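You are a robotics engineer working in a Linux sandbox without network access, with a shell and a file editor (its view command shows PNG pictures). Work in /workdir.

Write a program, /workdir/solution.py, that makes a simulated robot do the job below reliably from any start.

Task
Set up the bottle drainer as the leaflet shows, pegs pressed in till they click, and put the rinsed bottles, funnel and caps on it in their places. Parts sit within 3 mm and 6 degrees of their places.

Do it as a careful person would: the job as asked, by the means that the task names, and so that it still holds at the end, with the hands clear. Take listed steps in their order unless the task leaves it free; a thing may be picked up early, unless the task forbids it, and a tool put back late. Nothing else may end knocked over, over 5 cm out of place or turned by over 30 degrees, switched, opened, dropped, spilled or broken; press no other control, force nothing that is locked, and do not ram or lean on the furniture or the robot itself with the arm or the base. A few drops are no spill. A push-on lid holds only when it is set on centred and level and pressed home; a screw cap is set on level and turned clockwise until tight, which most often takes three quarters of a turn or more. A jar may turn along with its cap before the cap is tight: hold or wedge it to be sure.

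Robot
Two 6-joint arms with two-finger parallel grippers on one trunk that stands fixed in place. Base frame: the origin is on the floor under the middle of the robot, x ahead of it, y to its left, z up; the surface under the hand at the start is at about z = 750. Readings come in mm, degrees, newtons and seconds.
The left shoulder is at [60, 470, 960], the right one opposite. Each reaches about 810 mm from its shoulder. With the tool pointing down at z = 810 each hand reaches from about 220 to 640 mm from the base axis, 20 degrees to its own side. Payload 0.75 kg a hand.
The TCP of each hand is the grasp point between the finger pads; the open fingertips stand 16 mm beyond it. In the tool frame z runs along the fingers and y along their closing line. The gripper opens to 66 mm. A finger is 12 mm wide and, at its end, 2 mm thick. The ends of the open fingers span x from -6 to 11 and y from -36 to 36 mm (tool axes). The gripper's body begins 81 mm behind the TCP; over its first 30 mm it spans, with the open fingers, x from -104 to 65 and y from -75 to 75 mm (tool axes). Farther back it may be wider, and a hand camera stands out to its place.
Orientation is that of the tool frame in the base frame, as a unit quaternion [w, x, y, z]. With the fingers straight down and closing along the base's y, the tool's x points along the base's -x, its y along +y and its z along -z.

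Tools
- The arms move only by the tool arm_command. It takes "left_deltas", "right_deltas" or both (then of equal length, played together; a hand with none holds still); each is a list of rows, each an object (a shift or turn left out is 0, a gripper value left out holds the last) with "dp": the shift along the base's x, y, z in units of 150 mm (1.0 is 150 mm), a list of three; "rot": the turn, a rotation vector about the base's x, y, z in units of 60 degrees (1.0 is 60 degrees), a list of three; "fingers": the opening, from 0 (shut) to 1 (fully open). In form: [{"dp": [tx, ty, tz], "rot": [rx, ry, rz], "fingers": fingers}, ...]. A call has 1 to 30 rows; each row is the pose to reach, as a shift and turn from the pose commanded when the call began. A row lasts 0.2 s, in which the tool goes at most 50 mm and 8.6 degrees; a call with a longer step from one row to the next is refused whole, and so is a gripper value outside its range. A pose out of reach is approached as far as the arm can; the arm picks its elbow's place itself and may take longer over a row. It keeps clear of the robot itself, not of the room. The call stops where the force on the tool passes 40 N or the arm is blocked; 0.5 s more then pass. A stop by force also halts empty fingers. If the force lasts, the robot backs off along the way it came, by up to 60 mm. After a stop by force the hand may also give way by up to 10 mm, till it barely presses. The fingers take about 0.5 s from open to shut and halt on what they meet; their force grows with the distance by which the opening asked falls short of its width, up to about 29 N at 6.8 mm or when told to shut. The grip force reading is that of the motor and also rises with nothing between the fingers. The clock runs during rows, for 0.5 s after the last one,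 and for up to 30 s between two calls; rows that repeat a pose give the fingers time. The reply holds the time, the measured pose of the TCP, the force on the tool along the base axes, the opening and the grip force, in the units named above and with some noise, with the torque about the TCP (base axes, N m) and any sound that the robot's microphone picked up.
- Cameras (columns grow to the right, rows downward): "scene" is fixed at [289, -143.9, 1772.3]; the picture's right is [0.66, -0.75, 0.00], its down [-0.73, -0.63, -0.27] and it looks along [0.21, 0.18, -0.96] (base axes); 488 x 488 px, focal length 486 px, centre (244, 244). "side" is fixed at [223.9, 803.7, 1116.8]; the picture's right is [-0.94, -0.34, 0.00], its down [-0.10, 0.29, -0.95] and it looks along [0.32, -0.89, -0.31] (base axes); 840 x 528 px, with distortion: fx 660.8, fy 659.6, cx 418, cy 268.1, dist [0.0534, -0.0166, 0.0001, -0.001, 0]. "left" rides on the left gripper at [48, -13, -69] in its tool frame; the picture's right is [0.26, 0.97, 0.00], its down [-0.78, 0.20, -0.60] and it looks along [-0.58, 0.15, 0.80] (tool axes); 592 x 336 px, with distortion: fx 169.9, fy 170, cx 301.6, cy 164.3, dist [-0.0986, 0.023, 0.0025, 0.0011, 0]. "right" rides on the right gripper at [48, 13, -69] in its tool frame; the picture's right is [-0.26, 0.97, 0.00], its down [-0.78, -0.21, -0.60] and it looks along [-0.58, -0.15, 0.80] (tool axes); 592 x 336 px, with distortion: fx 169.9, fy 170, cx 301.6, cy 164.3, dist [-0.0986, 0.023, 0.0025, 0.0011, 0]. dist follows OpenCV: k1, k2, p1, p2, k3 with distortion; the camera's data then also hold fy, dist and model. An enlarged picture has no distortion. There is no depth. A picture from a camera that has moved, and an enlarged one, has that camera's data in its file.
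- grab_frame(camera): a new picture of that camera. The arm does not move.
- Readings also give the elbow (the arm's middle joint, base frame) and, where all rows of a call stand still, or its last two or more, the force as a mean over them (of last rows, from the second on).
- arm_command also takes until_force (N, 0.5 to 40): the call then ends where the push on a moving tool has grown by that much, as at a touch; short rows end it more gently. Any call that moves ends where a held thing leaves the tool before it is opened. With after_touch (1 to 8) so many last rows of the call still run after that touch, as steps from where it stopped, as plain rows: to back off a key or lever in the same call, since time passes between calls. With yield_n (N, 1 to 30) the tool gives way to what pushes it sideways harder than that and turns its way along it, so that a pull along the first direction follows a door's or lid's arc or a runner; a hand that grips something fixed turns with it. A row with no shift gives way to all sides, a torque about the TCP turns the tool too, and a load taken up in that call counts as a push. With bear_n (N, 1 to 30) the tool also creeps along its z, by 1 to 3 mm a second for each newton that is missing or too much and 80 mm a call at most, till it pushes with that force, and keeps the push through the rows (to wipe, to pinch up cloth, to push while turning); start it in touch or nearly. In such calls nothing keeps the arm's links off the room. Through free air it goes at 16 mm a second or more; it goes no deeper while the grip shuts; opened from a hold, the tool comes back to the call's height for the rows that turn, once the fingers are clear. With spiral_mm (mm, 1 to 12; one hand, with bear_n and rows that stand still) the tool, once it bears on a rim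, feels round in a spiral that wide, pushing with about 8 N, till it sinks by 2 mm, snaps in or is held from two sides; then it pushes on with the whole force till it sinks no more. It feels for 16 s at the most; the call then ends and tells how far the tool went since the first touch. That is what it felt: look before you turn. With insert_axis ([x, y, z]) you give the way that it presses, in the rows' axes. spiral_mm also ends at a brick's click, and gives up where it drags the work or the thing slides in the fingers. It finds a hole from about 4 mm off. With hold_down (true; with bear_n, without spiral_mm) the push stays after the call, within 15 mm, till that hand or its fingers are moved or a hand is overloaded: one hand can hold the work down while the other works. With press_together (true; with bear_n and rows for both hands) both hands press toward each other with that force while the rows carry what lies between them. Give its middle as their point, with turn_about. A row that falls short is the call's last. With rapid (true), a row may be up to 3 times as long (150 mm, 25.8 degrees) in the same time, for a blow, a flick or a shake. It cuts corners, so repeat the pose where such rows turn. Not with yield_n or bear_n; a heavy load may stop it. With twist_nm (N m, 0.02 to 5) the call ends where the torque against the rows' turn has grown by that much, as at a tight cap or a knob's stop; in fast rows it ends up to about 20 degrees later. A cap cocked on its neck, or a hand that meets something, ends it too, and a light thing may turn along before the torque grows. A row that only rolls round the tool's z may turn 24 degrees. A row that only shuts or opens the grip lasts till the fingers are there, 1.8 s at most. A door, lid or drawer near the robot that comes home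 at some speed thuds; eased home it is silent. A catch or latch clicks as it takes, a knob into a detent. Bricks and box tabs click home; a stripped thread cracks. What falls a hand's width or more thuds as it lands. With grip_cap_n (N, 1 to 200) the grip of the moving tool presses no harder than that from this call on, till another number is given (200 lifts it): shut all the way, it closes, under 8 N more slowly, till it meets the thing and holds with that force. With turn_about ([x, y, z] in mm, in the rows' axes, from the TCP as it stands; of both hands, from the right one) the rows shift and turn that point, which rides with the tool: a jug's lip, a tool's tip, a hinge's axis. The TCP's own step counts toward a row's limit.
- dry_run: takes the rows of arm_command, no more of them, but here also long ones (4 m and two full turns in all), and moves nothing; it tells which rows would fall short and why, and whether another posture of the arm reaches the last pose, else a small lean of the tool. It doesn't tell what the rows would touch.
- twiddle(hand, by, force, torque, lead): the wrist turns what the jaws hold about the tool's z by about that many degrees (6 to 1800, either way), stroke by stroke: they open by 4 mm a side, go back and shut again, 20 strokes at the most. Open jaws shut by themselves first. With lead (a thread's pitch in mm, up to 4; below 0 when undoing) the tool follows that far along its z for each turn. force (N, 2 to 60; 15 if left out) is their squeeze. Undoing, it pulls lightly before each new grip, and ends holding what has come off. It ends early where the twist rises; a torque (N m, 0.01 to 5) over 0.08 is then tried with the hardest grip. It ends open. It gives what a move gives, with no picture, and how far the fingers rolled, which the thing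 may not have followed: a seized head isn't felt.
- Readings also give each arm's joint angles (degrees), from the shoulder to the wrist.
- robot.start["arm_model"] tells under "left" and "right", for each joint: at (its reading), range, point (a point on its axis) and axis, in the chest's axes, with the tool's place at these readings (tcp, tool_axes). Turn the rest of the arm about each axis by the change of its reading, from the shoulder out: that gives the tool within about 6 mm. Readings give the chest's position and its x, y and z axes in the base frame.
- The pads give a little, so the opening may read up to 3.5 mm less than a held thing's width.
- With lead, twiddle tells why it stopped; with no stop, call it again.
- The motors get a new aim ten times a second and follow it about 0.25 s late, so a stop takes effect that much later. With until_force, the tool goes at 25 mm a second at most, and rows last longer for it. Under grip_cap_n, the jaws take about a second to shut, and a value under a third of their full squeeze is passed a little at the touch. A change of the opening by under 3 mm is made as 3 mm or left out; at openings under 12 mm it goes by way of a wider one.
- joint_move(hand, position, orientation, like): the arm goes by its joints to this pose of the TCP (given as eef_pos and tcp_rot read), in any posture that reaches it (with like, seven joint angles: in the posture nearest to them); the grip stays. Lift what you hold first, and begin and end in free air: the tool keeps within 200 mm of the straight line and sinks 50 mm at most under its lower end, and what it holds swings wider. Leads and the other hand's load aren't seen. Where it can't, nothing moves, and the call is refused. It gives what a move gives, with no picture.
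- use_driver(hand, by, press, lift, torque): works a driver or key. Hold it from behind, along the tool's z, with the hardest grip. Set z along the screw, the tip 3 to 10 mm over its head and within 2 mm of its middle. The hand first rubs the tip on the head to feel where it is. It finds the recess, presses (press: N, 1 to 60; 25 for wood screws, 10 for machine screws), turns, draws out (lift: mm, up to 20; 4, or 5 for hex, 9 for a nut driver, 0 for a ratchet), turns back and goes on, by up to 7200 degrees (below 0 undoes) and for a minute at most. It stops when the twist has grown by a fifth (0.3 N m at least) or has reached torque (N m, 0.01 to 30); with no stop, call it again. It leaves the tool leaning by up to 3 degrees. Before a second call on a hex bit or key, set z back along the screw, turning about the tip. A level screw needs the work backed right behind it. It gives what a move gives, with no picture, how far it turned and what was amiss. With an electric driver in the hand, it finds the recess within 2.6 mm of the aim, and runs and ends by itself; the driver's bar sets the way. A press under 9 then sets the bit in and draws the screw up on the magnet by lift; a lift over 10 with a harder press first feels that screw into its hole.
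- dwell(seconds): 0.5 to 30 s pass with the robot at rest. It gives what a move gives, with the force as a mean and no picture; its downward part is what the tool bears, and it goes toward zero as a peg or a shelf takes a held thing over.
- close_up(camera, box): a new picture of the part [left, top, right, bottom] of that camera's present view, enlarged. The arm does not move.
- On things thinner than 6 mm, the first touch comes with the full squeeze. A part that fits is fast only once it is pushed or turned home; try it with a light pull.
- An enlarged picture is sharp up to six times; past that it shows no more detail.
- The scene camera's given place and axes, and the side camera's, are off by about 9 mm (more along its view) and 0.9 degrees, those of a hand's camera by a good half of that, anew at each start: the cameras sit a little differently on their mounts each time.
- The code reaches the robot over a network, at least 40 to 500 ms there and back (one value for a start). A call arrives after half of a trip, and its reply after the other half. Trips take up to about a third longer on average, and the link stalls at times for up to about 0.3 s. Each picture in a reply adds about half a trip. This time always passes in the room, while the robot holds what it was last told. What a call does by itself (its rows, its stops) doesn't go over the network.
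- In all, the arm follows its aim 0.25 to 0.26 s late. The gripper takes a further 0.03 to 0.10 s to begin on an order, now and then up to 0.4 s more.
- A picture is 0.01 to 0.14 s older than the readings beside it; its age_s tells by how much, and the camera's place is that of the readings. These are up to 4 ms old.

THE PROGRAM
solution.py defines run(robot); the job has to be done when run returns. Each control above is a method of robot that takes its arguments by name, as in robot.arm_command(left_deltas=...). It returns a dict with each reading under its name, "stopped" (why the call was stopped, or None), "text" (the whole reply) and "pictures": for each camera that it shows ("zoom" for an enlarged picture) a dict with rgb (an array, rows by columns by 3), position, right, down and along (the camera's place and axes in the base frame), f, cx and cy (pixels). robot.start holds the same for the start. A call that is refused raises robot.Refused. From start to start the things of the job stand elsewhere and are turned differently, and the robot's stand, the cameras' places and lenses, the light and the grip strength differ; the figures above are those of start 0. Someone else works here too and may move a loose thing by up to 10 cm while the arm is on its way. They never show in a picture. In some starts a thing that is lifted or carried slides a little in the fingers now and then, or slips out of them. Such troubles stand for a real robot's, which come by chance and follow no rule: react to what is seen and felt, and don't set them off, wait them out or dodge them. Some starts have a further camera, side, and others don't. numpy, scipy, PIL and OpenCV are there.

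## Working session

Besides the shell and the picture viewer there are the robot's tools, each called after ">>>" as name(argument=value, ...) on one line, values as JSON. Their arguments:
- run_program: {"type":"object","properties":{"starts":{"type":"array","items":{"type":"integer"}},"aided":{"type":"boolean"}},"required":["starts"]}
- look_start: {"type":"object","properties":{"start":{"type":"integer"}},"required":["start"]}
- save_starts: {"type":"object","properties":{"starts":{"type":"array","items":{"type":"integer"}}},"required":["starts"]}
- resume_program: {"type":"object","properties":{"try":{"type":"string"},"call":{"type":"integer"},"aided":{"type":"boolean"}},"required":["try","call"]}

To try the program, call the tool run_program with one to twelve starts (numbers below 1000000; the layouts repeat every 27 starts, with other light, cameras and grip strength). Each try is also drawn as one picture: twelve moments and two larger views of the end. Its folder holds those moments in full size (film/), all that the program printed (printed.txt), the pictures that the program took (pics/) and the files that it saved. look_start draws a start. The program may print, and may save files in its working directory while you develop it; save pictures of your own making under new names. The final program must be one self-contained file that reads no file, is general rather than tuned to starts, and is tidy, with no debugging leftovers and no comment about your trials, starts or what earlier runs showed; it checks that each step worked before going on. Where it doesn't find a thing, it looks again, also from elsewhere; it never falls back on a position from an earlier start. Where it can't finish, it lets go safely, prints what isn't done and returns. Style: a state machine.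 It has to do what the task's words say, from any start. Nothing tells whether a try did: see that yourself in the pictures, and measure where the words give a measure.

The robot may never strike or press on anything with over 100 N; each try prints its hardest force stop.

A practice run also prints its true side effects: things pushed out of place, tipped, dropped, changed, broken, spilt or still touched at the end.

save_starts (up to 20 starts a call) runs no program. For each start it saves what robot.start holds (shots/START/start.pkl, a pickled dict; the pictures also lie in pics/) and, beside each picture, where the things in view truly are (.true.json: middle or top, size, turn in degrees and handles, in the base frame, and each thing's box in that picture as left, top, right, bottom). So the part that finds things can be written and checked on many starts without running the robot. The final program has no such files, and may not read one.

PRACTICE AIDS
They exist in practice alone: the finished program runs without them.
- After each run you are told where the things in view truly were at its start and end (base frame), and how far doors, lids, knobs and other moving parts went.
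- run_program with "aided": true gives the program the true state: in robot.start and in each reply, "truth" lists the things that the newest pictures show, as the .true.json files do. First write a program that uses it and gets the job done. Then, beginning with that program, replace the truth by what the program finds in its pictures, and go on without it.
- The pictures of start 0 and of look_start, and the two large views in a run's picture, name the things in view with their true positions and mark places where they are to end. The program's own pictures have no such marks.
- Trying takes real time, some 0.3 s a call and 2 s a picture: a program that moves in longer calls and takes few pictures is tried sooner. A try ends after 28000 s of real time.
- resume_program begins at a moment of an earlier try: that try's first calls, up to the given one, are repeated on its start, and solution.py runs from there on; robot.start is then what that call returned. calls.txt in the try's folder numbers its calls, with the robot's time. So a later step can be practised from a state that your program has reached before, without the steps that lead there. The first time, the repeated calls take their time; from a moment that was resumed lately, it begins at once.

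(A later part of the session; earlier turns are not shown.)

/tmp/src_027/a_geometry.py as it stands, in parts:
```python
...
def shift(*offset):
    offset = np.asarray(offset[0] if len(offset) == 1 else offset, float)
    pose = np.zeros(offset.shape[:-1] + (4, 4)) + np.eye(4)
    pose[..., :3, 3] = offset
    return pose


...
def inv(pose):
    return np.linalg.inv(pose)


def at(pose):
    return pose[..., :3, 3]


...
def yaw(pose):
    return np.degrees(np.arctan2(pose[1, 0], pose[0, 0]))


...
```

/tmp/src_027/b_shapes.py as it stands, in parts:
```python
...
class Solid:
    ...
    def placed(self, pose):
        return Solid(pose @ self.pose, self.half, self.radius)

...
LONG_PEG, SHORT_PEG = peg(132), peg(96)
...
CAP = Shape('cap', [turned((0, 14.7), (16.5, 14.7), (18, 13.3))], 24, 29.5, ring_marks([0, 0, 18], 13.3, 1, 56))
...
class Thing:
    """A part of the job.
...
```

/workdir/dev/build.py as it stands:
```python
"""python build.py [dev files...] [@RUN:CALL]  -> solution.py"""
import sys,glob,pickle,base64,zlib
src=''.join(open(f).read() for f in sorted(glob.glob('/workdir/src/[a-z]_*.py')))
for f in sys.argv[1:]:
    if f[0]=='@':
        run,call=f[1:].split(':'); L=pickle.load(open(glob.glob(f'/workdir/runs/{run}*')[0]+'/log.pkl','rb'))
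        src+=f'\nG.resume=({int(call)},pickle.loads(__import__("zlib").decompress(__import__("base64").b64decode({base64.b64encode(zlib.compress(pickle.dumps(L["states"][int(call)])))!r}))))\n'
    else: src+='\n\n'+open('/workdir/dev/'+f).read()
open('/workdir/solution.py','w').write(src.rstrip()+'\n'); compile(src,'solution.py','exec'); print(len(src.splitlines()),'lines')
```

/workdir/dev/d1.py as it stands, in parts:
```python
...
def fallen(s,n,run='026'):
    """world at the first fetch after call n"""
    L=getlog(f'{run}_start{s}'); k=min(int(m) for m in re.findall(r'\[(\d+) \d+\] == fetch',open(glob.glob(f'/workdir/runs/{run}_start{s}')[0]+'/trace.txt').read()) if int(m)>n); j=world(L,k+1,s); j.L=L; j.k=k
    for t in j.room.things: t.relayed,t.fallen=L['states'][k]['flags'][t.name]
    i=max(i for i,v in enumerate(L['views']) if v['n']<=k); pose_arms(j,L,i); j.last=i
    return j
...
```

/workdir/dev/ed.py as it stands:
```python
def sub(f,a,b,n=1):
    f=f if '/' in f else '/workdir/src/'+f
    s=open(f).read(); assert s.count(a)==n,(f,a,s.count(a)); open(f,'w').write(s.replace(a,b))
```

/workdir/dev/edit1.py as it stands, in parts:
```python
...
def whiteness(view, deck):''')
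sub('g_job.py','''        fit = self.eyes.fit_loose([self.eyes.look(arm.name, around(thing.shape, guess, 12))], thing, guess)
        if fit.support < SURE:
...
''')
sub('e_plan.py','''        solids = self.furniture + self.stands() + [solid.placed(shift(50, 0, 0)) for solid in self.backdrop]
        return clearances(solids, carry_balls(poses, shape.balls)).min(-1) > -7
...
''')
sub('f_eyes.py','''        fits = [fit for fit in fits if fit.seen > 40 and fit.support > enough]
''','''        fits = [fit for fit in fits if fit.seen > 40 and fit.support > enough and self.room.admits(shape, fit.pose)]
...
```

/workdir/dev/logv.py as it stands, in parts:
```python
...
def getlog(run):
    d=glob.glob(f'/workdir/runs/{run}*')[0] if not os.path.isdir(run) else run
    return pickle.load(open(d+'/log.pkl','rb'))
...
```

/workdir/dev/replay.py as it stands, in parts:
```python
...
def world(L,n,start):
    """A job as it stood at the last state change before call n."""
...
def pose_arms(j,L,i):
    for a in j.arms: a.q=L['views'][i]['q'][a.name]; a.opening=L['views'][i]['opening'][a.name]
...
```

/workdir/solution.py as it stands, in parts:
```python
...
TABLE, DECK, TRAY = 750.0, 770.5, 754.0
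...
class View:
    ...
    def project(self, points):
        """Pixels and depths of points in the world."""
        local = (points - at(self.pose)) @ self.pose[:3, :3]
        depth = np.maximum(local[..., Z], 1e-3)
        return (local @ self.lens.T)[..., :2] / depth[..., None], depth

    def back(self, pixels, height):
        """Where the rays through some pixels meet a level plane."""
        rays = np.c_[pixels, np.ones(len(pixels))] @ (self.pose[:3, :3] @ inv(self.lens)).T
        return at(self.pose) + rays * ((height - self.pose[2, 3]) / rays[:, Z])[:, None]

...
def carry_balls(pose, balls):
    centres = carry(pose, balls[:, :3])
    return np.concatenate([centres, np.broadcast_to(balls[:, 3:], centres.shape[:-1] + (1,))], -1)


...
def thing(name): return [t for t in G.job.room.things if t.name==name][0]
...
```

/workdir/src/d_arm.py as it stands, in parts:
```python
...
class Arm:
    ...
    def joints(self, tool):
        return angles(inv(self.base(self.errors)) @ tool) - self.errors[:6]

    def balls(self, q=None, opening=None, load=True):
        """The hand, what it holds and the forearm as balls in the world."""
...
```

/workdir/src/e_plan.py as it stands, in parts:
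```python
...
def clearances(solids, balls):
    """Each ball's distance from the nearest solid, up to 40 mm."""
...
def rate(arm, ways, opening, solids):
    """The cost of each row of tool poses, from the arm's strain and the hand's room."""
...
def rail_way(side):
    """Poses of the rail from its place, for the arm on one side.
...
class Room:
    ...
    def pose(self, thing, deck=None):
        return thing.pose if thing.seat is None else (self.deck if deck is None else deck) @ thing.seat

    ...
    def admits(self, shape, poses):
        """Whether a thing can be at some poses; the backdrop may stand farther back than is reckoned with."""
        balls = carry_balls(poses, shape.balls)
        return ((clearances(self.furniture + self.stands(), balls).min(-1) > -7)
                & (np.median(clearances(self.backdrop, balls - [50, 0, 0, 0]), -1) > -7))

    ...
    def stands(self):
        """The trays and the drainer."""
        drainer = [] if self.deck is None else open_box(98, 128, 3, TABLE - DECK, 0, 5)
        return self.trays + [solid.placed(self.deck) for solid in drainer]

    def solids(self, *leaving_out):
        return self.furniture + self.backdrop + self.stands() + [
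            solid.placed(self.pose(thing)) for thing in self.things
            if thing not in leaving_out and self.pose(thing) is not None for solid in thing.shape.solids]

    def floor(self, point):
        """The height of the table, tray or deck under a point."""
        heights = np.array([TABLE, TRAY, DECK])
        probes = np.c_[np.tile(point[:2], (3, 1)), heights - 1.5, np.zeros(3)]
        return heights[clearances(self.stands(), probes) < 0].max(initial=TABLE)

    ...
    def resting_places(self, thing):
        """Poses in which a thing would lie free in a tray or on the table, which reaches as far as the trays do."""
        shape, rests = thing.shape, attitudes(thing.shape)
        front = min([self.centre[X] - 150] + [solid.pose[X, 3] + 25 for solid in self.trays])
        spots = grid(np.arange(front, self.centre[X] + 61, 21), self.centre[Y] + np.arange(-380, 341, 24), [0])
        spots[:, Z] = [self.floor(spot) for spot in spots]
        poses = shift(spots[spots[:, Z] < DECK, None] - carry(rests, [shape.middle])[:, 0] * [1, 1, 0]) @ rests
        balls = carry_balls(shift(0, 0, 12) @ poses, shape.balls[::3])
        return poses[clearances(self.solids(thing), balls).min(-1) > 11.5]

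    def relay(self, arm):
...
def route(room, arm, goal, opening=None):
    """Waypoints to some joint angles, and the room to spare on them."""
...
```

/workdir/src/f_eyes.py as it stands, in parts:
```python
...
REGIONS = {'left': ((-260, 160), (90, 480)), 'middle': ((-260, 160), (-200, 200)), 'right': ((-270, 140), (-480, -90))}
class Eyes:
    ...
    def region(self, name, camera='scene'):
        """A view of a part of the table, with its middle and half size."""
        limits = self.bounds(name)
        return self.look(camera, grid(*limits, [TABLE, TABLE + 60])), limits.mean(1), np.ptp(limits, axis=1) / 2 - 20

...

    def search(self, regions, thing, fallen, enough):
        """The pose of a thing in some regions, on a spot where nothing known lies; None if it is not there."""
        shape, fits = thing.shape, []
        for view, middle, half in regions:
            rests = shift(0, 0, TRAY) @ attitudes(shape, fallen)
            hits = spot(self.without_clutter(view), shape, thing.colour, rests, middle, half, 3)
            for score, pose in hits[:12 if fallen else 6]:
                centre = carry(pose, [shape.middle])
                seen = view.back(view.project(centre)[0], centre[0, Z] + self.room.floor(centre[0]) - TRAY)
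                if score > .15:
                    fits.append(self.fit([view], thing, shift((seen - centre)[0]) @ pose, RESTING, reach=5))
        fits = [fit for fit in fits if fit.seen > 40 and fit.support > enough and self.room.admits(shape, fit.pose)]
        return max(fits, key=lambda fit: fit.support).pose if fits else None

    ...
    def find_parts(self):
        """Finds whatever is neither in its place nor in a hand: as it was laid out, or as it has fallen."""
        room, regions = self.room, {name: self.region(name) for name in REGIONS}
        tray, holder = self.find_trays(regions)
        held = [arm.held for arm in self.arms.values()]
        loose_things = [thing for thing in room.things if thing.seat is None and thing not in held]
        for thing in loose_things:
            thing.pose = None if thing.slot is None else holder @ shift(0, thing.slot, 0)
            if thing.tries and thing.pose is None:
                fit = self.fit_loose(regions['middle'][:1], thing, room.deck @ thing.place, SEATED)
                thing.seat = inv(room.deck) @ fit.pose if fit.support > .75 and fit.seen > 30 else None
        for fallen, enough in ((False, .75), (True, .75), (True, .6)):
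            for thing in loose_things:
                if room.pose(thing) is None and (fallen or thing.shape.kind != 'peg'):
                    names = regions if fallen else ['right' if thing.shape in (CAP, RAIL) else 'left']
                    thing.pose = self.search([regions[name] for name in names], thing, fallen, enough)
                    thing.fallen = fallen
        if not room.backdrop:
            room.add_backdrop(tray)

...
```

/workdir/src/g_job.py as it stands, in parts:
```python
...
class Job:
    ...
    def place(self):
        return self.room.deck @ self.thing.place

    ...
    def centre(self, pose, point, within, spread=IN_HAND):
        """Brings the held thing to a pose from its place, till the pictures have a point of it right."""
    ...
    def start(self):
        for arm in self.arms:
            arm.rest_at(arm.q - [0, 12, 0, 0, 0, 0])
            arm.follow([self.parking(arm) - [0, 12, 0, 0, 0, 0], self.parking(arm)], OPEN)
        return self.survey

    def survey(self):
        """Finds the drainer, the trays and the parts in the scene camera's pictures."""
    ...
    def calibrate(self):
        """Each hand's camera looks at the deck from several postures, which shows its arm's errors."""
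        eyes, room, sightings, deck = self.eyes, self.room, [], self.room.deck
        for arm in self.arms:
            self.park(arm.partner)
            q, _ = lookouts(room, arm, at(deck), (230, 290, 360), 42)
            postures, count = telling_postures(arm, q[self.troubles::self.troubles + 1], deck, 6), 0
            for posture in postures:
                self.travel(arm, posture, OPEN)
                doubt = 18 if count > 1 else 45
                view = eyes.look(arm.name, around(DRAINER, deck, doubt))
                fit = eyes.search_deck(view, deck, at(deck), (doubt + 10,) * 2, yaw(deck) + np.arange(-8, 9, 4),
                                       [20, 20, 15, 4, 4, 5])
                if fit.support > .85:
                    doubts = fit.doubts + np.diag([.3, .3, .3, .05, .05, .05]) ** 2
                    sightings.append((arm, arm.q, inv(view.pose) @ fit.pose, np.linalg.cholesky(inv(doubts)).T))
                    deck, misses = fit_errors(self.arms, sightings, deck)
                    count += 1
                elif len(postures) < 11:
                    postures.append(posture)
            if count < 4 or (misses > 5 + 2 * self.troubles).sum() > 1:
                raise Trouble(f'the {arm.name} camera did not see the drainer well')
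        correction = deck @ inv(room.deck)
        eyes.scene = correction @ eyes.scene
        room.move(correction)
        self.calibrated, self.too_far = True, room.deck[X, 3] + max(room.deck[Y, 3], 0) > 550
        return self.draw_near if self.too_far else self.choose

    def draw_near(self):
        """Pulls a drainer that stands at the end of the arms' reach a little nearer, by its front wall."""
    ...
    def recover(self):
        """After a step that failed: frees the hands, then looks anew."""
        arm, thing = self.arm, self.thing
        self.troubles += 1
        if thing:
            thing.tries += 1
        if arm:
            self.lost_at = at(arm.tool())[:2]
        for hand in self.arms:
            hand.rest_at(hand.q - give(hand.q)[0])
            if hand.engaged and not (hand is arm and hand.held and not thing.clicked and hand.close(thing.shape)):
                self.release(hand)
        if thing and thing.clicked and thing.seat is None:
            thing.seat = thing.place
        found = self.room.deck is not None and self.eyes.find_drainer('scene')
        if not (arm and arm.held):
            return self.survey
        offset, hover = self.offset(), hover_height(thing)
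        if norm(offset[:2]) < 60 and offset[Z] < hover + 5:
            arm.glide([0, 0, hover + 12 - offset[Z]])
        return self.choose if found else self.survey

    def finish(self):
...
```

View /workdir/runs/034_start133/film.png

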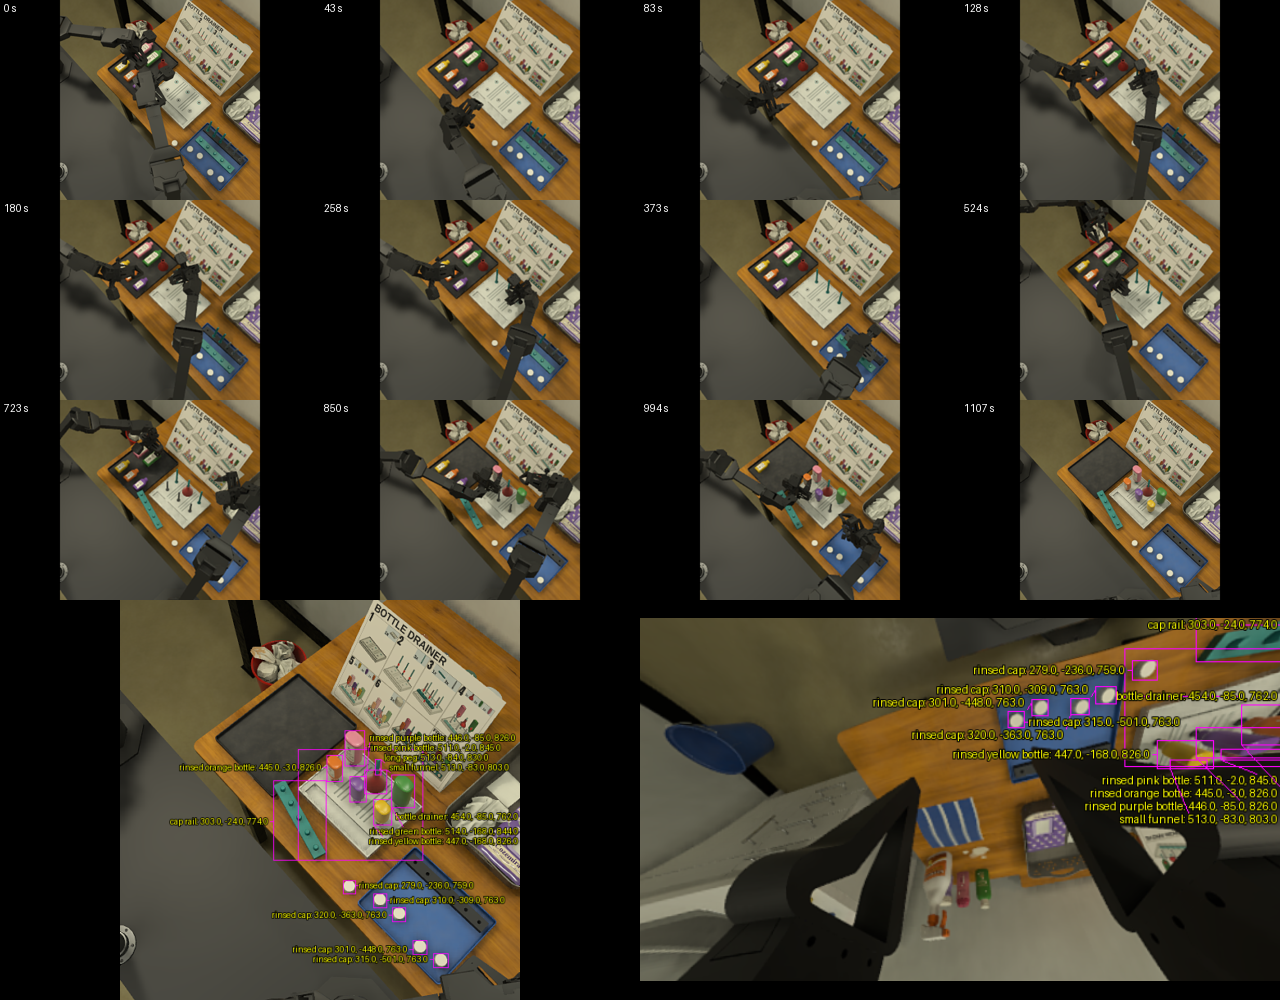

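```bash
cd /workdir/dev; export OMP_NUM_THREADS=1 OPENBLAS_NUM_THREADS=1; cat fin.py | head -30; python build.py >/dev/null; cat > r133.py <<'E'
from replay import *
L=getlog('/workdir/runs/034_start133')
j=world(L,200,133); j.arm=j.right; a=j.right; R=j.room; t=j.thing
print(j.state,t.name)
for h in j.arms:
    c=[c for c in L['calls'] if c['h']==h.name and c['n']<=200][-1]; h.q=c['q']; h.opening=c['opening']; print(h.name,h.q,c['n'])
for T in t.shape.turns:
    g=T@inv(a.grip); place=R.deck@t.place
    ways=[shift(0,0,h)@place@g for h in (0,14,26)]+[place@g@shift(0,0,-45),place@rail_way(a.side)[-2]@g]
    print('turn',a.joints(np.array(ways))[2].round(),rate(a,np.array([ways]),24,R.solids(t)))
    goal=a.joints(ways[2]); p,s=route(R,a,goal); print('route',s,np.array(p).round())
E
python r133.py
```

```text
"""python fin.py RUN: true offsets of the placed things at the end (aided runs), with the program's own estimate"""
from logv import *
def places(room_deck):
    return {t.name:room_deck@t.place@shift(0,0,t.shape.middle[Z]) for t in leaflet()}
def rel(tr):
    d=[t for t in tr if t['name']=='bottle drainer'][0]; D=shift(*d['centre'][:2],DECK)@spin(Z,d['yaw']+90); P=places(D); out={}
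    for t in tr:
        key={'long peg':'long peg','rinsed cap':'cap ','cap rail':'cap rail','small funnel':'funnel'}.get(t['name'],t['name'][7:])
        c=[(norm(at(p)[:2]-t['centre'][:2]),n) for n,p in P.items() if key in n and (key!='cap ' or 'rail' not in n) and t is not d]
        if c and min(c)[0]<15:
            n=min(c)[1]; o=at(inv(P[n])@shift(t['centre'])); out[n]=(o,min(t['tilt'],180-t['tilt']),(t['yaw']-d['yaw']+90)%180-90)
    return out
if __name__=='__main__':
  for d in sorted(glob.glob(f'/workdir/runs/{sys.argv[1]}*'),key=lambda d:int(d.split('start')[1])):
    L=getlog(d); tr=[v['truth'] for v in L['views'] if v['camera']=='scene' and v['truth'] and v['truth'][0]['name']=='bottle drainer'][-1]
    st=L['states'][max(L['states'])]['things']; T={t.name:t for t in leaflet()}; s=''
    for n,(o,tilt,turn) in rel(tr).items():
        s+=f' | {n[:2] if "peg" in n else n.split()[0][:3]+n[4:5]*("cap" in n)} {o[0]:.1f},{o[1]:.1f} t{tilt}'
        if st[n][1] is not None and 'peg' not in n:
            e=inv(T[n].place)@st[n][1]; m=carry(e,[T[n].shape.middle])[0]
            s+=f' ({m[0]:.1f},{m[1]:.1f} t{np.degrees(np.arccos(min(1,e[2,2]))):.0f})'+(f' y{turn:.0f}({(yaw(e)+90)%180-90:.0f})' if 'bottle' in n else '')
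    print(d.split('start')[1],s)
align cap rail
right [ 11.07  14.3  123.39   1.62  44.69   8.14] 199
left [ 33.01 -24.82 108.75  -3.94  94.39  31.66] 200
turn [48. 39. 77.  2. 65. 46.] [inf]
route -47.0 [[ 11.   2. 116.   2.  64.   8.]
 [ 11.   2. 116.   2.  64.   8.]
 [ 48.  20.  77.   2.  65.  46.]
 [ 48.  20.  77.   2.  65.  46.]]
turn [  49.   39.   78.    2.   65. -134.] [0.03]
route -47.0 [[  11.    2.  116.    2.   64.    8.]
 [  11.    2.  116.    2.   64.    8.]
 [  49.   12.   78.    2.   65. -134.]
 [  49.   12.   78.    2.   65. -134.]]
```

```bash
cd /workdir/dev; export OMP_NUM_THREADS=1 OPENBLAS_NUM_THREADS=1; cat >> r133.py <<'E'
    b=a.balls(goal); 
    for name,sol in [('furn',R.furniture),('back',R.backdrop),('stands',R.stands())]+[(x.name,[s.placed(R.pose(x)) for s in x.shape.solids]) for x in R.things if R.pose(x) is not None]:
        g=clearances(sol,b)
        if g.min()<15: print('   ',name,g.min().round(1),g.argmin(),len(b),b[g.argmin()].round())
for x in R.things:
    if R.pose(x) is not None: print(x.name,at(R.pose(x)).round(),x.fallen,x.seat is not None)
E
python r133.py | tail -32; grep -n "found" ../runs/034_start133/trace.txt | cut -c1-400
```

```text
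right [ 11.07  14.3  123.39   1.62  44.69   8.14] 199
left [ 33.01 -24.82 108.75  -3.94  94.39  31.66] 200
turn [48. 39. 77.  2. 65. 46.] [inf]
route -47.0 [[ 11.   2. 116.   2.  64.   8.]
 [ 11.   2. 116.   2.  64.   8.]
 [ 48.  20.  77.   2.  65.  46.]
 [ 48.  20.  77.   2.  65.  46.]]
    middle long peg 10.7 96 227 [487. -79. 933.  27.]
    cap 5 -5.6 123 227 [371.  22. 793.   5.]
turn [  49.   39.   78.    2.   65. -134.] [0.03]
route -47.0 [[  11.    2.  116.    2.   64.    8.]
 [  11.    2.  116.    2.   64.    8.]
 [  49.   12.   78.    2.   65. -134.]
 [  49.   12.   78.    2.   65. -134.]]
    cap 5 -5.6 124 227 [371.  22. 793.   5.]
left long peg [512.   4. 770.] False True
middle long peg [514. -78. 771.] False True
right long peg [ 516. -160.  770.] False True
left short peg [ 451. -416.  770.] False False
middle short peg [ 453. -456.  770.] False False
right short peg [ 455. -496.  770.] False False
funnel [526. 128. 754.] False False
green bottle [577. 203. 771.] False False
pink bottle [575. 278. 771.] False False
purple bottle [406. 123. 770.] False False
orange bottle [404. 198. 770.] False False
yellow bottle [402. 273. 770.] False False
cap 1 [ 328. -357.  754.] False False
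cap 2 [ 282. -233.  750.] False False
cap 3 [ 317. -304.  754.] False False
cap 4 [ 311. -443.  754.] False False
cap 5 [355.  26. 785.] False False
138:[9 11]   found cap rail[ 400 -439  768] funnel[551  82 787] green bottle[543 155 771] pink bottle[543 230 771] purple bottle[388  79 770] orange bottle[388 154 770] yellow bottle[387 230 770] cap 1[ 342 -399  763] cap 2[ 298 -273  759] cap 3[ 332 -345  763] cap 4[ 323 -484  763] cap 5[387 -17 785]
```

```bash
cd /workdir/dev; export OMP_NUM_THREADS=1 OPENBLAS_NUM_THREADS=1; sed -n 1,140p ../runs/034_start133/trace.txt | grep -E "CAP|TRAY|HOLDER|DRAINER" | cut -c1-130 | head -90; cat >> r133.py <<'E'
for s in R.trays: print(at(s.pose).round(),s.half,yaw(s.pose).round(1))
E
python r133.py | tail -11; ls ../runs/034_start133/pics | head -24 | tr '\n' ' '
```

```text
[5 11]     fit#0 DRAINER white ['scene'] sup 1.00/568 [ 4.2  5.2 -9.6 -1.4 -0.7  0.3]
[6 11]     fit#1 DRAINER white ['scene'] sup 1.00/568 [ 0.1  0.  -0.4 -0.1 -0.1 -0. ]
[9 11]     fit#2 BOTTLE_TRAY black ['scene'] sup 0.97/160 [ 0.4  3.  -1.4 -0.4 -0.1  0.2]
[9 11]     fit#3 BOTTLE_TRAY black ['scene'] sup 0.97/160 [ 0.4  3.  -1.4 -0.4 -0.1 -2.8]
[9 11]     fit#4 BOTTLE_TRAY black ['scene'] sup 0.97/160 [ 0.4  3.  -1.4 -0.4 -0.1  3.2]
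[9 11]     fit#5 PARTS_TRAY blue ['scene'] sup 0.82/130 [ 1.6 -1.4 -2.2  0.   0.1  1.4]
[9 11]     fit#6 PARTS_TRAY blue ['scene'] sup 0.82/130 [-1.3 -1.4 -2.2  0.   0.1 -1.6]
[9 11]     fit#7 PARTS_TRAY blue ['scene'] sup 0.81/130 [ 1.6 -4.3 -2.2  0.   0.1  4.4]
[9 11]     fit#8 HOLDER black ['scene'] sup 0.54/160 [ 2.   0.2  0.2  0.  -0.1 -0.1]
[9 11]     fit#48 CAP pale ['scene'] sup 0.98/102 [-0.1 -0.3 -0.   0.  -0.1  0. ]
[9 11]     fit#49 CAP pale ['scene'] sup 0.96/103 [-0.3 -0.5 -0.  -0.  -0.1 -0. ]
[9 11]     fit#50 CAP pale ['scene'] sup 0.95/101 [-0.2  0.3 -0.  -0.  -0.1 -0. ]
[9 11]     fit#51 CAP pale ['scene'] sup 0.96/103 [-0.3 -0.5 -0.  -0.  -0.1 -0. ]
[9 11]     fit#52 CAP pale ['scene'] sup 0.95/101 [-0.2  0.3 -0.  -0.  -0.1 -0. ]
[9 11]     fit#53 CAP pale ['scene'] sup 0.97/103 [-0.2 -0.4 -0.   0.  -0.1  0. ]
[9 11]     fit#54 CAP pale ['scene'] sup 0.96/103 [-0.3 -0.5 -0.  -0.  -0.1 -0. ]
[9 11]     fit#55 CAP pale ['scene'] sup 0.95/101 [-0.2  0.3 -0.  -0.  -0.1 -0. ]
[9 11]     fit#56 CAP pale ['scene'] sup 0.40/106 [-2.4  2.6 -0.   0.  -0.   0. ]
[9 11]     fit#57 CAP pale ['scene'] sup 0.95/101 [-0.2  0.3 -0.  -0.  -0.1 -0. ]
[9 11]     fit#58 CAP pale ['scene'] sup 0.40/106 [-2.4  2.6 -0.   0.  -0.   0. ]
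[9 11]     fit#59 CAP pale ['scene'] sup 0.46/105 [ 4.   1.3  0.   0.   0.  -0. ]
[9 11]     fit#60 CAP pale ['scene'] sup 0.40/106 [-2.4  2.6 -0.   0.  -0.   0. ]
[9 11]     fit#61 CAP pale ['scene'] sup 0.46/105 [ 4.   1.3  0.   0.   0.  -0. ]
[9 11]     fit#62 CAP pale ['scene'] sup 0.22/106 [ 5.1  2.2  0.   0.  -0.   0. ]
[9 11]     fit#63 CAP pale ['scene'] sup 0.52/84 [-1.   0.2  0.  -0.   0.  -4.8]
[9 11]     fit#64 CAP pale ['scene'] sup 0.45/110 [-1.7  0.1 -0.  -0.   0.  -4.4]
[9 11]     fit#65 CAP pale ['scene'] sup 0.55/84 [-1.8  0.3 -0.  -0.  -0.   0.4]
[9 11]     fit#66 CAP pale ['scene'] sup 0.50/110 [-2.2  0.3 -0.  -0.  -0.   0.4]
[9 11]     fit#67 CAP pale ['scene'] sup 0.47/110 [-0.7  0.9  0.  -0.   0.   3.4]
[9 11]     fit#68 CAP pale ['scene'] sup 0.56/84 [-0.6  1.4  0.   0.  -0.   3.5]
[9 11]     fit#69 CAP pale ['scene'] sup 0.54/84 [-0.7  0.4  0.   0.   0.  -4.4]
[9 11]     fit#70 CAP pale ['scene'] sup 0.44/110 [-0.6  1.9  0.   0.   0.  -4. ]
[9 11]     fit#71 CAP pale ['scene'] sup 0.39/110 [-2.2  1.2 -0.  -0.   0.   5.8]
[9 11]     fit#72 CAP pale ['scene'] sup 0.57/110 [ 3.6  0.5  0.  -0.  -0.1  0.4]
[9 11]     fit#73 CAP pale ['scene'] sup 0.67/84 [ 3.2  0.4  0.  -0.  -0.   0.7]
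[9 11]     fit#74 CAP pale ['scene'] sup 0.41/84 [-1.9 -1.5 -0.  -0.   0.  -2.4]
[9 11]     fit#75 CAP pale ['scene'] sup 0.56/109 [-0.5 -0.6 -0.   0.1 -0.   3.9]
[9 11]     fit#76 CAP pale ['scene'] sup 0.35/110 [-1.8 -0.5 -0.  -0.  -0.   1. ]
[9 11]     fit#77 CAP pale ['scene'] sup 0.57/84 [-0.4 -1.2 -0.   0.   0.  -5.8]
[9 11]     fit#78 CAP pale ['scene'] sup 0.60/109 [-0.4 -0.7 -0.   0.1  0.  -5.7]
[9 11]     fit#79 CAP pale ['scene'] sup 0.56/84 [-0.3 -1.1  0.   0.  -0.   3.3]
[9 11]     fit#80 CAP pale ['scene'] sup 0.40/110 [-1.1 -0.1 -0.   0.  -0.  -3.2]
[9 11]     fit#81 CAP pale ['scene'] sup 0.48/84 [-2.6 -0.4 -0.  -0.   0.  -0.1]
[9 11]     fit#82 CAP pale ['scene'] sup 0.50/110 [-0.6 -1.3 -0.  -0.   0.   2.6]
[9 11]     fit#83 CAP pale ['scene'] sup 0.49/110 [-2.1 -0.6 -0.  -0.  -0.   0.5]
[9 11]     fit#84 CAP pale ['scene'] sup 0.44/84 [-1.4  0.5 -0.   0.  -0.  -6.3]
[9 11]     fit#85 CAP pale ['scene'] sup 0.56/84 [-1.4 -0.7 -0.  -0.  -0.   0.7]
[9 11]     fit#86 CAP pale ['scene'] sup 0.57/84 [-1.7 -1.4 -0.  -0.   0.  -4.9]
[9 11]     fit#87 CAP pale ['scene'] sup 0.59/109 [-0.6  1.3 -0.   0.1  0.  -6.1]
[9 11]     fit#88 CAP pale ['scene'] sup 0.47/84 [-0.5  1.8  0.   0.   0.  -6.1]
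[9 11]     fit#89 CAP pale ['scene'] sup 0.53/109 [-0.5  1.3 -0.   0.1 -0.   3.7]
[9 11]     fit#90 CAP pale ['scene'] sup 0.53/84 [-0.5  1.9  0.   0.  -0.   3.5]
[9 11]     fit#91 CAP pale ['scene'] sup 0.41/110 [-2.   0.5 -0.  -0.  -0.   1.2]
[9 11]     fit#92 CAP pale ['scene'] sup 0.44/84 [-1.6  0.6 -0.  -0.  -0.   0.2]
[9 11]     fit#93 CAP pale ['scene'] sup 0.39/110 [-2.6  2.  -0.  -0.  -0.   4.2]
[9 11]     fit#94 CAP pale ['scene'] sup 0.47/84 [-2.   1.7 -0.  -0.  -0.   5.5]
[9 11]     fit#95 CAP pale ['scene'] sup 0.44/84 [-1.3  1.5 -0.   0.  -0.  -6.4]
[9 11]     fit#96 CAP pale ['scene'] sup 0.37/110 [-2.1  0.1 -0.   0.  -0.  -3.6]
[9 11]     fit#97 CAP pale ['scene'] sup 0.40/106 [-2.4  2.6 -0.   0.  -0.   0. ]
[9 11]     fit#98 CAP pale ['scene'] sup 0.54/84 [-1.2  1.3 -0.   0.  -0.  10.3]
[9 11]     fit#99 CAP pale ['scene'] sup 0.52/84 [-1.   0.2  0.  -0.   0.  -4.8]
[9 11]     fit#100 CAP pale ['scene'] sup 0.45/110 [-1.7  0.1 -0.  -0.   0.  -4.4]
[9 11]     fit#101 CAP pale ['scene'] sup 0.55/84 [-1.8  0.3 -0.  -0.  -0.   0.4]
[9 11]     fit#102 CAP pale ['scene'] sup 0.50/110 [-2.2  0.3 -0.  -0.  -0.   0.4]
[9 11]     fit#103 CAP pale ['scene'] sup 0.47/110 [-0.7  0.9  0.  -0.   0.   3.4]
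[9 11]     fit#104 CAP pale ['scene'] sup 0.56/84 [-0.6  1.4  0.   0.  -0.   3.5]
[9 11]     fit#105 CAP pale ['scene'] sup 0.54/84 [-0.7  0.4  0.   0.   0.  -4.4]
[9 11]     fit#106 CAP pale ['scene'] sup 0.44/110 [-0.6  1.9  0.   0.   0.  -4. ]
[9 11]     fit#107 CAP pale ['scene'] sup 0.39/110 [-2.2  1.2 -0.  -0.   0.   5.8]
[9 11]     fit#108 CAP pale ['scene'] sup 0.57/110 [ 3.6  0.5  0.  -0.  -0.1  0.4]
[9 11]     fit#109 CAP pale ['scene'] sup 0.67/84 [ 3.2  0.4  0.  -0.  -0.   0.7]
[9 11]     fit#110 CAP pale ['scene'] sup 0.41/84 [-1.9 -1.5 -0.  -0.   0.  -2.4]
[9 11]     fit#111 CAP pale ['scene'] sup 0.56/109 [-0.5 -0.6 -0.   0.1 -0.   3.9]
[9 11]     fit#112 CAP pale ['scene'] sup 0.35/110 [-1.8 -0.5 -0.  -0.  -0.   1. ]
[9 11]     fit#113 CAP pale ['scene'] sup 0.57/84 [-0.4 -1.2 -0.   0.   0.  -5.8]
[9 11]     fit#114 CAP pale ['scene'] sup 0.60/109 [-0.4 -0.7 -0.   0.1  0.  -5.7]
[9 11]     fit#115 CAP pale ['scene'] sup 0.56/84 [-0.3 -1.1  0.   0.  -0.   3.3]
[9 11]     fit#116 CAP pale ['scene'] sup 0.40/110 [-1.1 -0.1 -0.   0.  -0.  -3.2]
[9 11]     fit#117 CAP pale ['scene'] sup 0.48/84 [-2.6 -0.4 -0.  -0.   0.  -0.1]
[9 11]     fit#118 CAP pale ['scene'] sup 0.50/110 [-0.6 -1.3 -0.  -0.   0.   2.6]
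[9 11]     fit#119 CAP pale ['scene'] sup 0.49/110 [-2.1 -0.6 -0.  -0.  -0.   0.5]
[9 11]     fit#120 CAP pale ['scene'] sup 0.44/84 [-1.4  0.5 -0.   0.  -0.  -6.3]
[9 11]     fit#121 CAP pale ['scene'] sup 0.56/84 [-1.4 -0.7 -0.  -0.  -0.   0.7]
[9 11]     fit#122 CAP pale ['scene'] sup 0.57/84 [-1.7 -1.4 -0.  -0.   0.  -4.9]
[9 11]     fit#123 CAP pale ['scene'] sup 0.59/109 [-0.6  1.3 -0.   0.1  0.  -6.1]
[9 11]     fit#124 CAP pale ['scene'] sup 0.47/84 [-0.5  1.8  0.   0.   0.  -6.1]
[9 11]     fit#125 CAP pale ['scene'] sup 0.53/109 [-0.5  1.3 -0.   0.1 -0.   3.7]
[9 11]     fit#126 CAP pale ['scene'] sup 0.53/84 [-0.5  1.9  0.   0.  -0.   3.5]
[9 11]     fit#127 CAP pale ['scene'] sup 0.41/110 [-2.   0.5 -0.  -0.  -0.   1.2]
[9 11]     fit#128 CAP pale ['scene'] sup 0.44/84 [-1.6  0.6 -0.  -0.  -0.   0.2]
[444. 202. 752.] [154. 123.   2.] 1.6
[595. 206. 758.] [  2. 123.   8.] 1.6
[440. 323. 758.] [154.   2.   8.] 1.6
[292. 198. 758.] [  2. 123.   8.] 1.6
[447.  81. 758.] [154.   2.   8.] 1.6
[ 380. -398.  752.] [104. 131.   2.] 2.7
[ 481. -393.  758.] [  2. 131.   8.] 2.7
[ 373. -269.  758.] [104.   2.   8.] 2.7
[ 278. -402.  758.] [  2. 131.   8.] 2.7
[ 386. -526.  758.] [104.   2.   8.] 2.7
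[ 451. -394.  762.] [ 13. 118.   8.] 2.7
000_left.json 000_left.png 000_right.json 000_right.png 000_scene.json 000_scene.png 000_side.json 000_side.png 007_zoom.json 007_zoom.png 008_zoom.json 008_zoom.png 009_zoom.json 009_zoom.png 010_zoom.json 010_zoom.png 011_zoom.json 011_zoom.png 014_zoom.json 014_zoom.png 017_zoom.json 017_zoom.png 020_zoom.json 020_zoom.png 
```

```bash
cd /workdir; python - <<'E'
import cv2,numpy as np
ims=[cv2.imread(f'runs/034_start133/pics/{n:03d}_zoom.png') for n in (9,10,11)]
print([i.shape for i in ims])
cv2.imwrite('v/m.png',np.hstack([cv2.resize(i,(500,500)) for i in ims]))
E
sed -n '/^def spot/,/^def hunt/p' src/c_vision.py
```

```text
[(488, 488, 3), (488, 488, 3), (488, 488, 3)]
def spot(view, shape, colour, attitudes, middle, half, count=1):
    """Template search on a level plane: the best resting poses of a thing within a rectangle."""
    pitch = max(1.0, shape.top / 60, np.ptp(shape.corners[:, Y]) / 90)
    margin = norm(shape.corners - shape.middle).max() * 1.2 + 10
    found, alike = [], likeness(view.rgb, colour) * np.isinf(view.clear)
    for attitude in attitudes:
        centre = carry(attitude, [shape.middle])[0]
        pose = shift(middle[X] - centre[X], middle[Y] - centre[Y], 0) @ attitude

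        def plan(reach):
            xs, ys = (pitch * np.arange(-int(r / pitch), int(r / pitch) + 1) for r in reach)
            points = grid(middle[X] + xs, middle[Y] + ys, [centre[Z]])
            return view.project(points)[0].reshape(len(xs), len(ys), 2)
        inside = view.sample(plan([margin, margin]), view.silhouette(shape, pose).astype(np.float32))
        band = cv2.dilate(inside, np.ones((9, 9))) - inside
        template = inside / max(inside.sum(), 1) - .7 * band / max(band.sum(), 1)
        scores = cv2.matchTemplate(view.sample(plan(np.add(half, margin)), alike), template, cv2.TM_CCORR)
        for _ in range(count):
            cell = np.array(np.unravel_index(scores.argmax(), scores.shape))
            offset = (cell - (np.array(scores.shape) - 1) / 2) * pitch
            found.append((float(scores.max()), shift(*offset, 0) @ pose))
            cv2.circle(scores, (int(cell[1]), int(cell[0])), int(22 / pitch), -1, -1)
    return sorted(found, key=lambda hit: -hit[0])


def skin(shape, count):
    """Points a little outside a thing, with the directions away from it."""
    points = np.random.default_rng(0).uniform(shape.corners.min(0) - 7, shape.corners.max(0) + 7, (20000, 1, 3))
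    depths = np.min([solid.distance(points + 4 * np.r_[np.zeros((1, 3)), np.eye(3), -np.eye(3)])
                     for solid in shape.solids], 0)
    keep = np.flatnonzero(np.abs(depths[:, 0] - 3.5) < 1)[:count]
    normals = depths[keep, 1:4] - depths[keep, 4:]
    return points[keep, 0], normals / norm(normals)[:, None]


def hunt(views, shape, colour, space):
```

View /workdir/v/m.png

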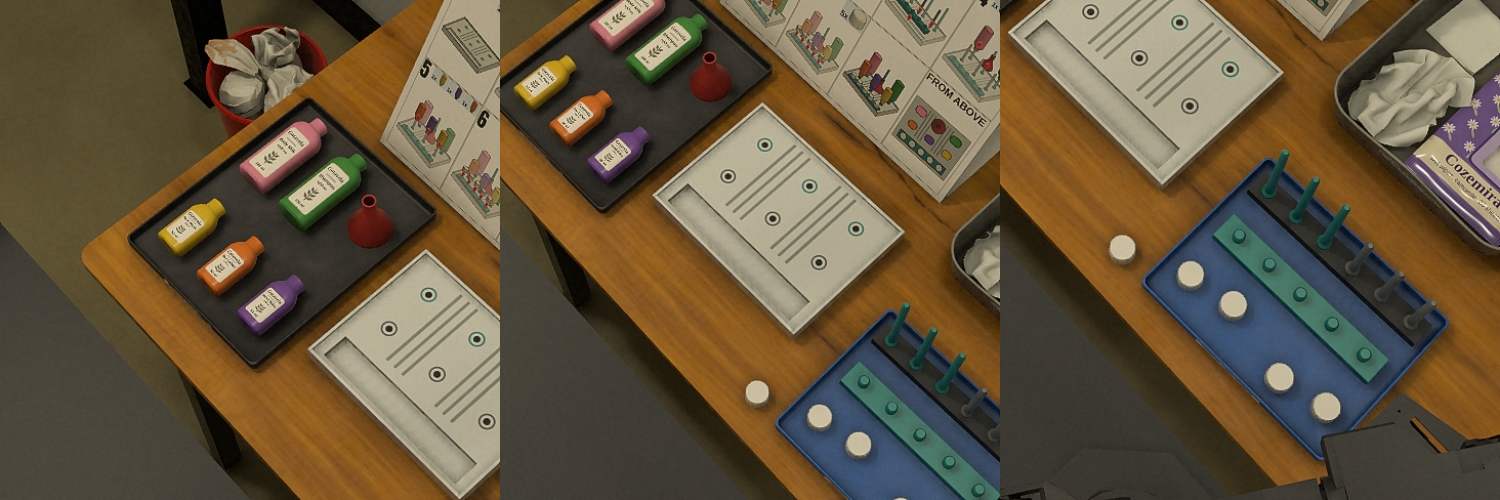

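```bash
cd /workdir/dev; export OMP_NUM_THREADS=1 OPENBLAS_NUM_THREADS=1; cat > ph.py <<'E'
from replay import *
import sys
ds=sorted(glob.glob('/workdir/runs/028_*')+glob.glob('/workdir/runs/034_*'))[int(sys.argv[1])::2]
for d in ds:
    L=getlog(d); s=int(d.split('start')[1]); ks=sorted(L['states']); k=[k for k in ks if L['states'][k]['state']=='calibrate'][0]
    j=world(L,k+1,s); ids=[i for i,v in enumerate(L['views']) if v['n']<=k][-3:]; pose_arms(j,L,ids[0]); regs=[]
    for i,name in zip(ids,REGIONS):
        j.ids=[i]; regs.append(j.eyes.region(name))
    out=[]
    for shape,colour in ((CAP,'pale'),(SHORT_PEG,'grey'),(LONG_PEG,'teal')):
        t=Thing('x',shape,colour,np.eye(4)); F=[]; f0=j.eyes.fit
        def fit(*a,**k): f=f0(*a,**k); F.append(f); return f
        j.eyes.fit=fit; j.eyes.search(regs,t,True,.6); j.eyes.fit=f0
        F=[f for f in F if f.seen>40 and j.room.admits(shape,f.pose)]
        if F: f=max(F,key=lambda f:f.support); out.append('%s %.2f %s'%(colour,f.support,(at(f.pose)-at(j.room.deck)).round()))
    print(s,' | '.join(out),flush=True)
E
python ph.py 0 > /tmp/a.txt & python ph.py 1 > /tmp/b.txt; wait; cat /tmp/a.txt /tmp/b.txt
```

```text
120 pale 0.87 [ -93. -120.   15.] | grey 0.60 [-245. -208.  -12.]
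122 pale 0.72 [ -63. -131.   15.] | grey 0.53 [  94. -430.  -12.]
124 pale 0.71 [ 76. 452.  -6.] | grey 0.76 [ 112. -365.  -12.]
126 pale 0.71 [ -85. -128.   15.] | grey 0.44 [ 45. 167.  -8.]
128 pale 0.73 [-91. 102.  15.] | grey 0.74 [ 103. -303.  -12.]
130 pale 0.82 [-88. 108.  15.] | grey 0.55 [ -34. -240.    8.]
132 pale 0.72 [ -86. -109.   15.] | grey 0.54 [ -11. -271.    8.]
134 pale 0.68 [-92. 119.  15.] | grey 0.48 [   8. -373.    8.]
136 pale 0.55 [88. 98. 15.] | grey 0.41 [101. 165.  -8.]
138 pale 0.65 [ -76. -115.   15.] | grey 0.53 [ 114. -201.  -12.]
140 pale 0.76 [-75. 109.  15.] | grey 0.51 [-154.  168.   -8.]
153 pale 0.59 [  83. -111.   15.] | grey 0.53 [-145.  394.   -8.]
121 pale 0.65 [ -88. -125.   15.] | grey 0.51 [ 102. -158.  -12.]
123 pale 0.63 [-82. 109.  15.] | grey 0.72 [  86. -251.  -12.]
125 pale 0.59 [138. 290.  -6.] | grey 0.69 [  74. -347.  -12.]
127 pale 0.71 [ -81. -130.   15.] | grey 0.50 [ 84. 309.  -8.]
129 pale 0.70 [ -69. -134.   15.] | grey 0.51 [  84. -203.  -12.]
131 pale 0.84 [ -82. -128.   15.] | grey 0.42 [127. 164.  -8.]
133 pale 0.60 [  79. -110.   15.] | grey 0.47 [-145.  165.   -8.]
135 pale 0.67 [-73. 115.  15.] | grey 0.68 [ 119. -331.  -12.]
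137 pale 0.74 [ -83. -112.   15.] | grey 0.50 [100. 417.  -8.]
139 pale 0.80 [ -86. -108.   15.] | grey 0.51 [117. 373.  -8.]
147 pale 0.67 [-72. 111.  15.] | grey 0.52 [-167.  388.   -8.]
154 pale 0.76 [-84. 109.  15.] | grey 0.48 [128. -32. -12.]
```

```bash
cd /workdir/dev; export OMP_NUM_THREADS=1 OPENBLAS_NUM_THREADS=1; python - <<'E'
from ed import sub
sub('f_eyes.py','''    def search(self, regions, thing, fallen, enough):
''','''    def search(self, regions, thing, fallen, enough, ceiling=np.inf):
''')
sub('f_eyes.py','''                seen = view.back(view.project(centre)[0], centre[0, Z] + self.room.floor(centre[0]) - TRAY)
                if score > .15:
''','''                seen = view.back(view.project(centre)[0], centre[0, Z] + self.room.floor(centre[0]) - TRAY)
                if score > .15 and seen[0, Z] < ceiling:
''')
sub('f_eyes.py','''        """Finds whatever is neither in its place nor in a hand: as it was laid out, or as it has fallen."""
''','''        """Finds whatever is neither in its place nor in a hand: as it was laid out, or as it has fallen.

        One camera cannot tell a cap from the white drainer's corners, so loose caps are looked for only below it.
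        """
''')
sub('f_eyes.py','''                    thing.pose = self.search([regions[name] for name in names], thing, fallen, enough)
''','''                    ceiling = DECK + 4 if thing.shape is CAP else np.inf
                    thing.pose = self.search([regions[name] for name in names], thing, fallen, enough, ceiling)
''')
sub('g_job.py','''        return self.draw_near if self.too_far else self.choose

    def draw_near''','''        return self.survey

    def draw_near''')
sub('g_job.py','''        return self.choose if found else self.survey
''','''        return self.choose if found and thing.tries % 3 else self.survey
''')
sub('e_plan.py','''        balls = carry_balls(shift(0, 0, 12) @ poses, shape.balls[::3])
        return poses[clearances(self.solids(thing), balls).min(-1) > 11.5]
''','''        for balls in (shape.balls[::5], shape.balls):
            poses = poses[clearances(self.solids(thing), carry_balls(shift(0, 0, 12) @ poses, balls)).min(-1) > 11.5]
        return poses
''')
E
python build.py; awk 'length>120' ../solution.py; sed -i 's/j.eyes.search(regs,t,True,.6)/j.eyes.search(regs,t,True,.6,DECK+4)/; s/((CAP,.pale.),.*teal.)):/((CAP,"pale"),):/' ph.py;  python ph.py 0 > /tmp/a.txt & python ph.py 1 > /tmp/b.txt; wait; cat /tmp/a.txt /tmp/b.txt | tr '\n' ';'; cat e8.py | head -30
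```

```text
2095 lines
120 ;122 ;124 pale 0.71 [ 76. 452.  -6.];126 ;128 ;130 ;132 ;134 ;136 ;138 ;140 ;153 ;121 ;123 pale 0.61 [142. 294.  -6.];125 pale 0.59 [138. 290.  -6.];127 pale 0.63 [ 126. -109.   -6.];129 ;131 ;133 ;135 ;137 ;139 ;147 ;154 ;from plan2 import *
L=getlog('028_start127')
n=[k for k,s in L['states'].items() if s['state']=='relay'][0]
j=world(L,n+1,127); a=j.left; R=j.room; t=j.thing
for x in j.arms: x.q=[c for c in L['calls'] if c['n']<=n and c['h']==x.name][-1]['q']
print(min(s.pose[X,3] for s in R.trays)-R.centre[0])
for tries in range(3):
    t.tries=tries; a.held=t; t.pose=None
    tool,t.pose=R.relay(a); a.held=None; t.relayed=True
    m,p=R.fetching(j.arms,t); print((at(t.pose)-at(R.deck)).round(),(at(t.pose)[:2]-R.centre).round(),m.cost,m.arm.name,desc(m.grip),p)
```

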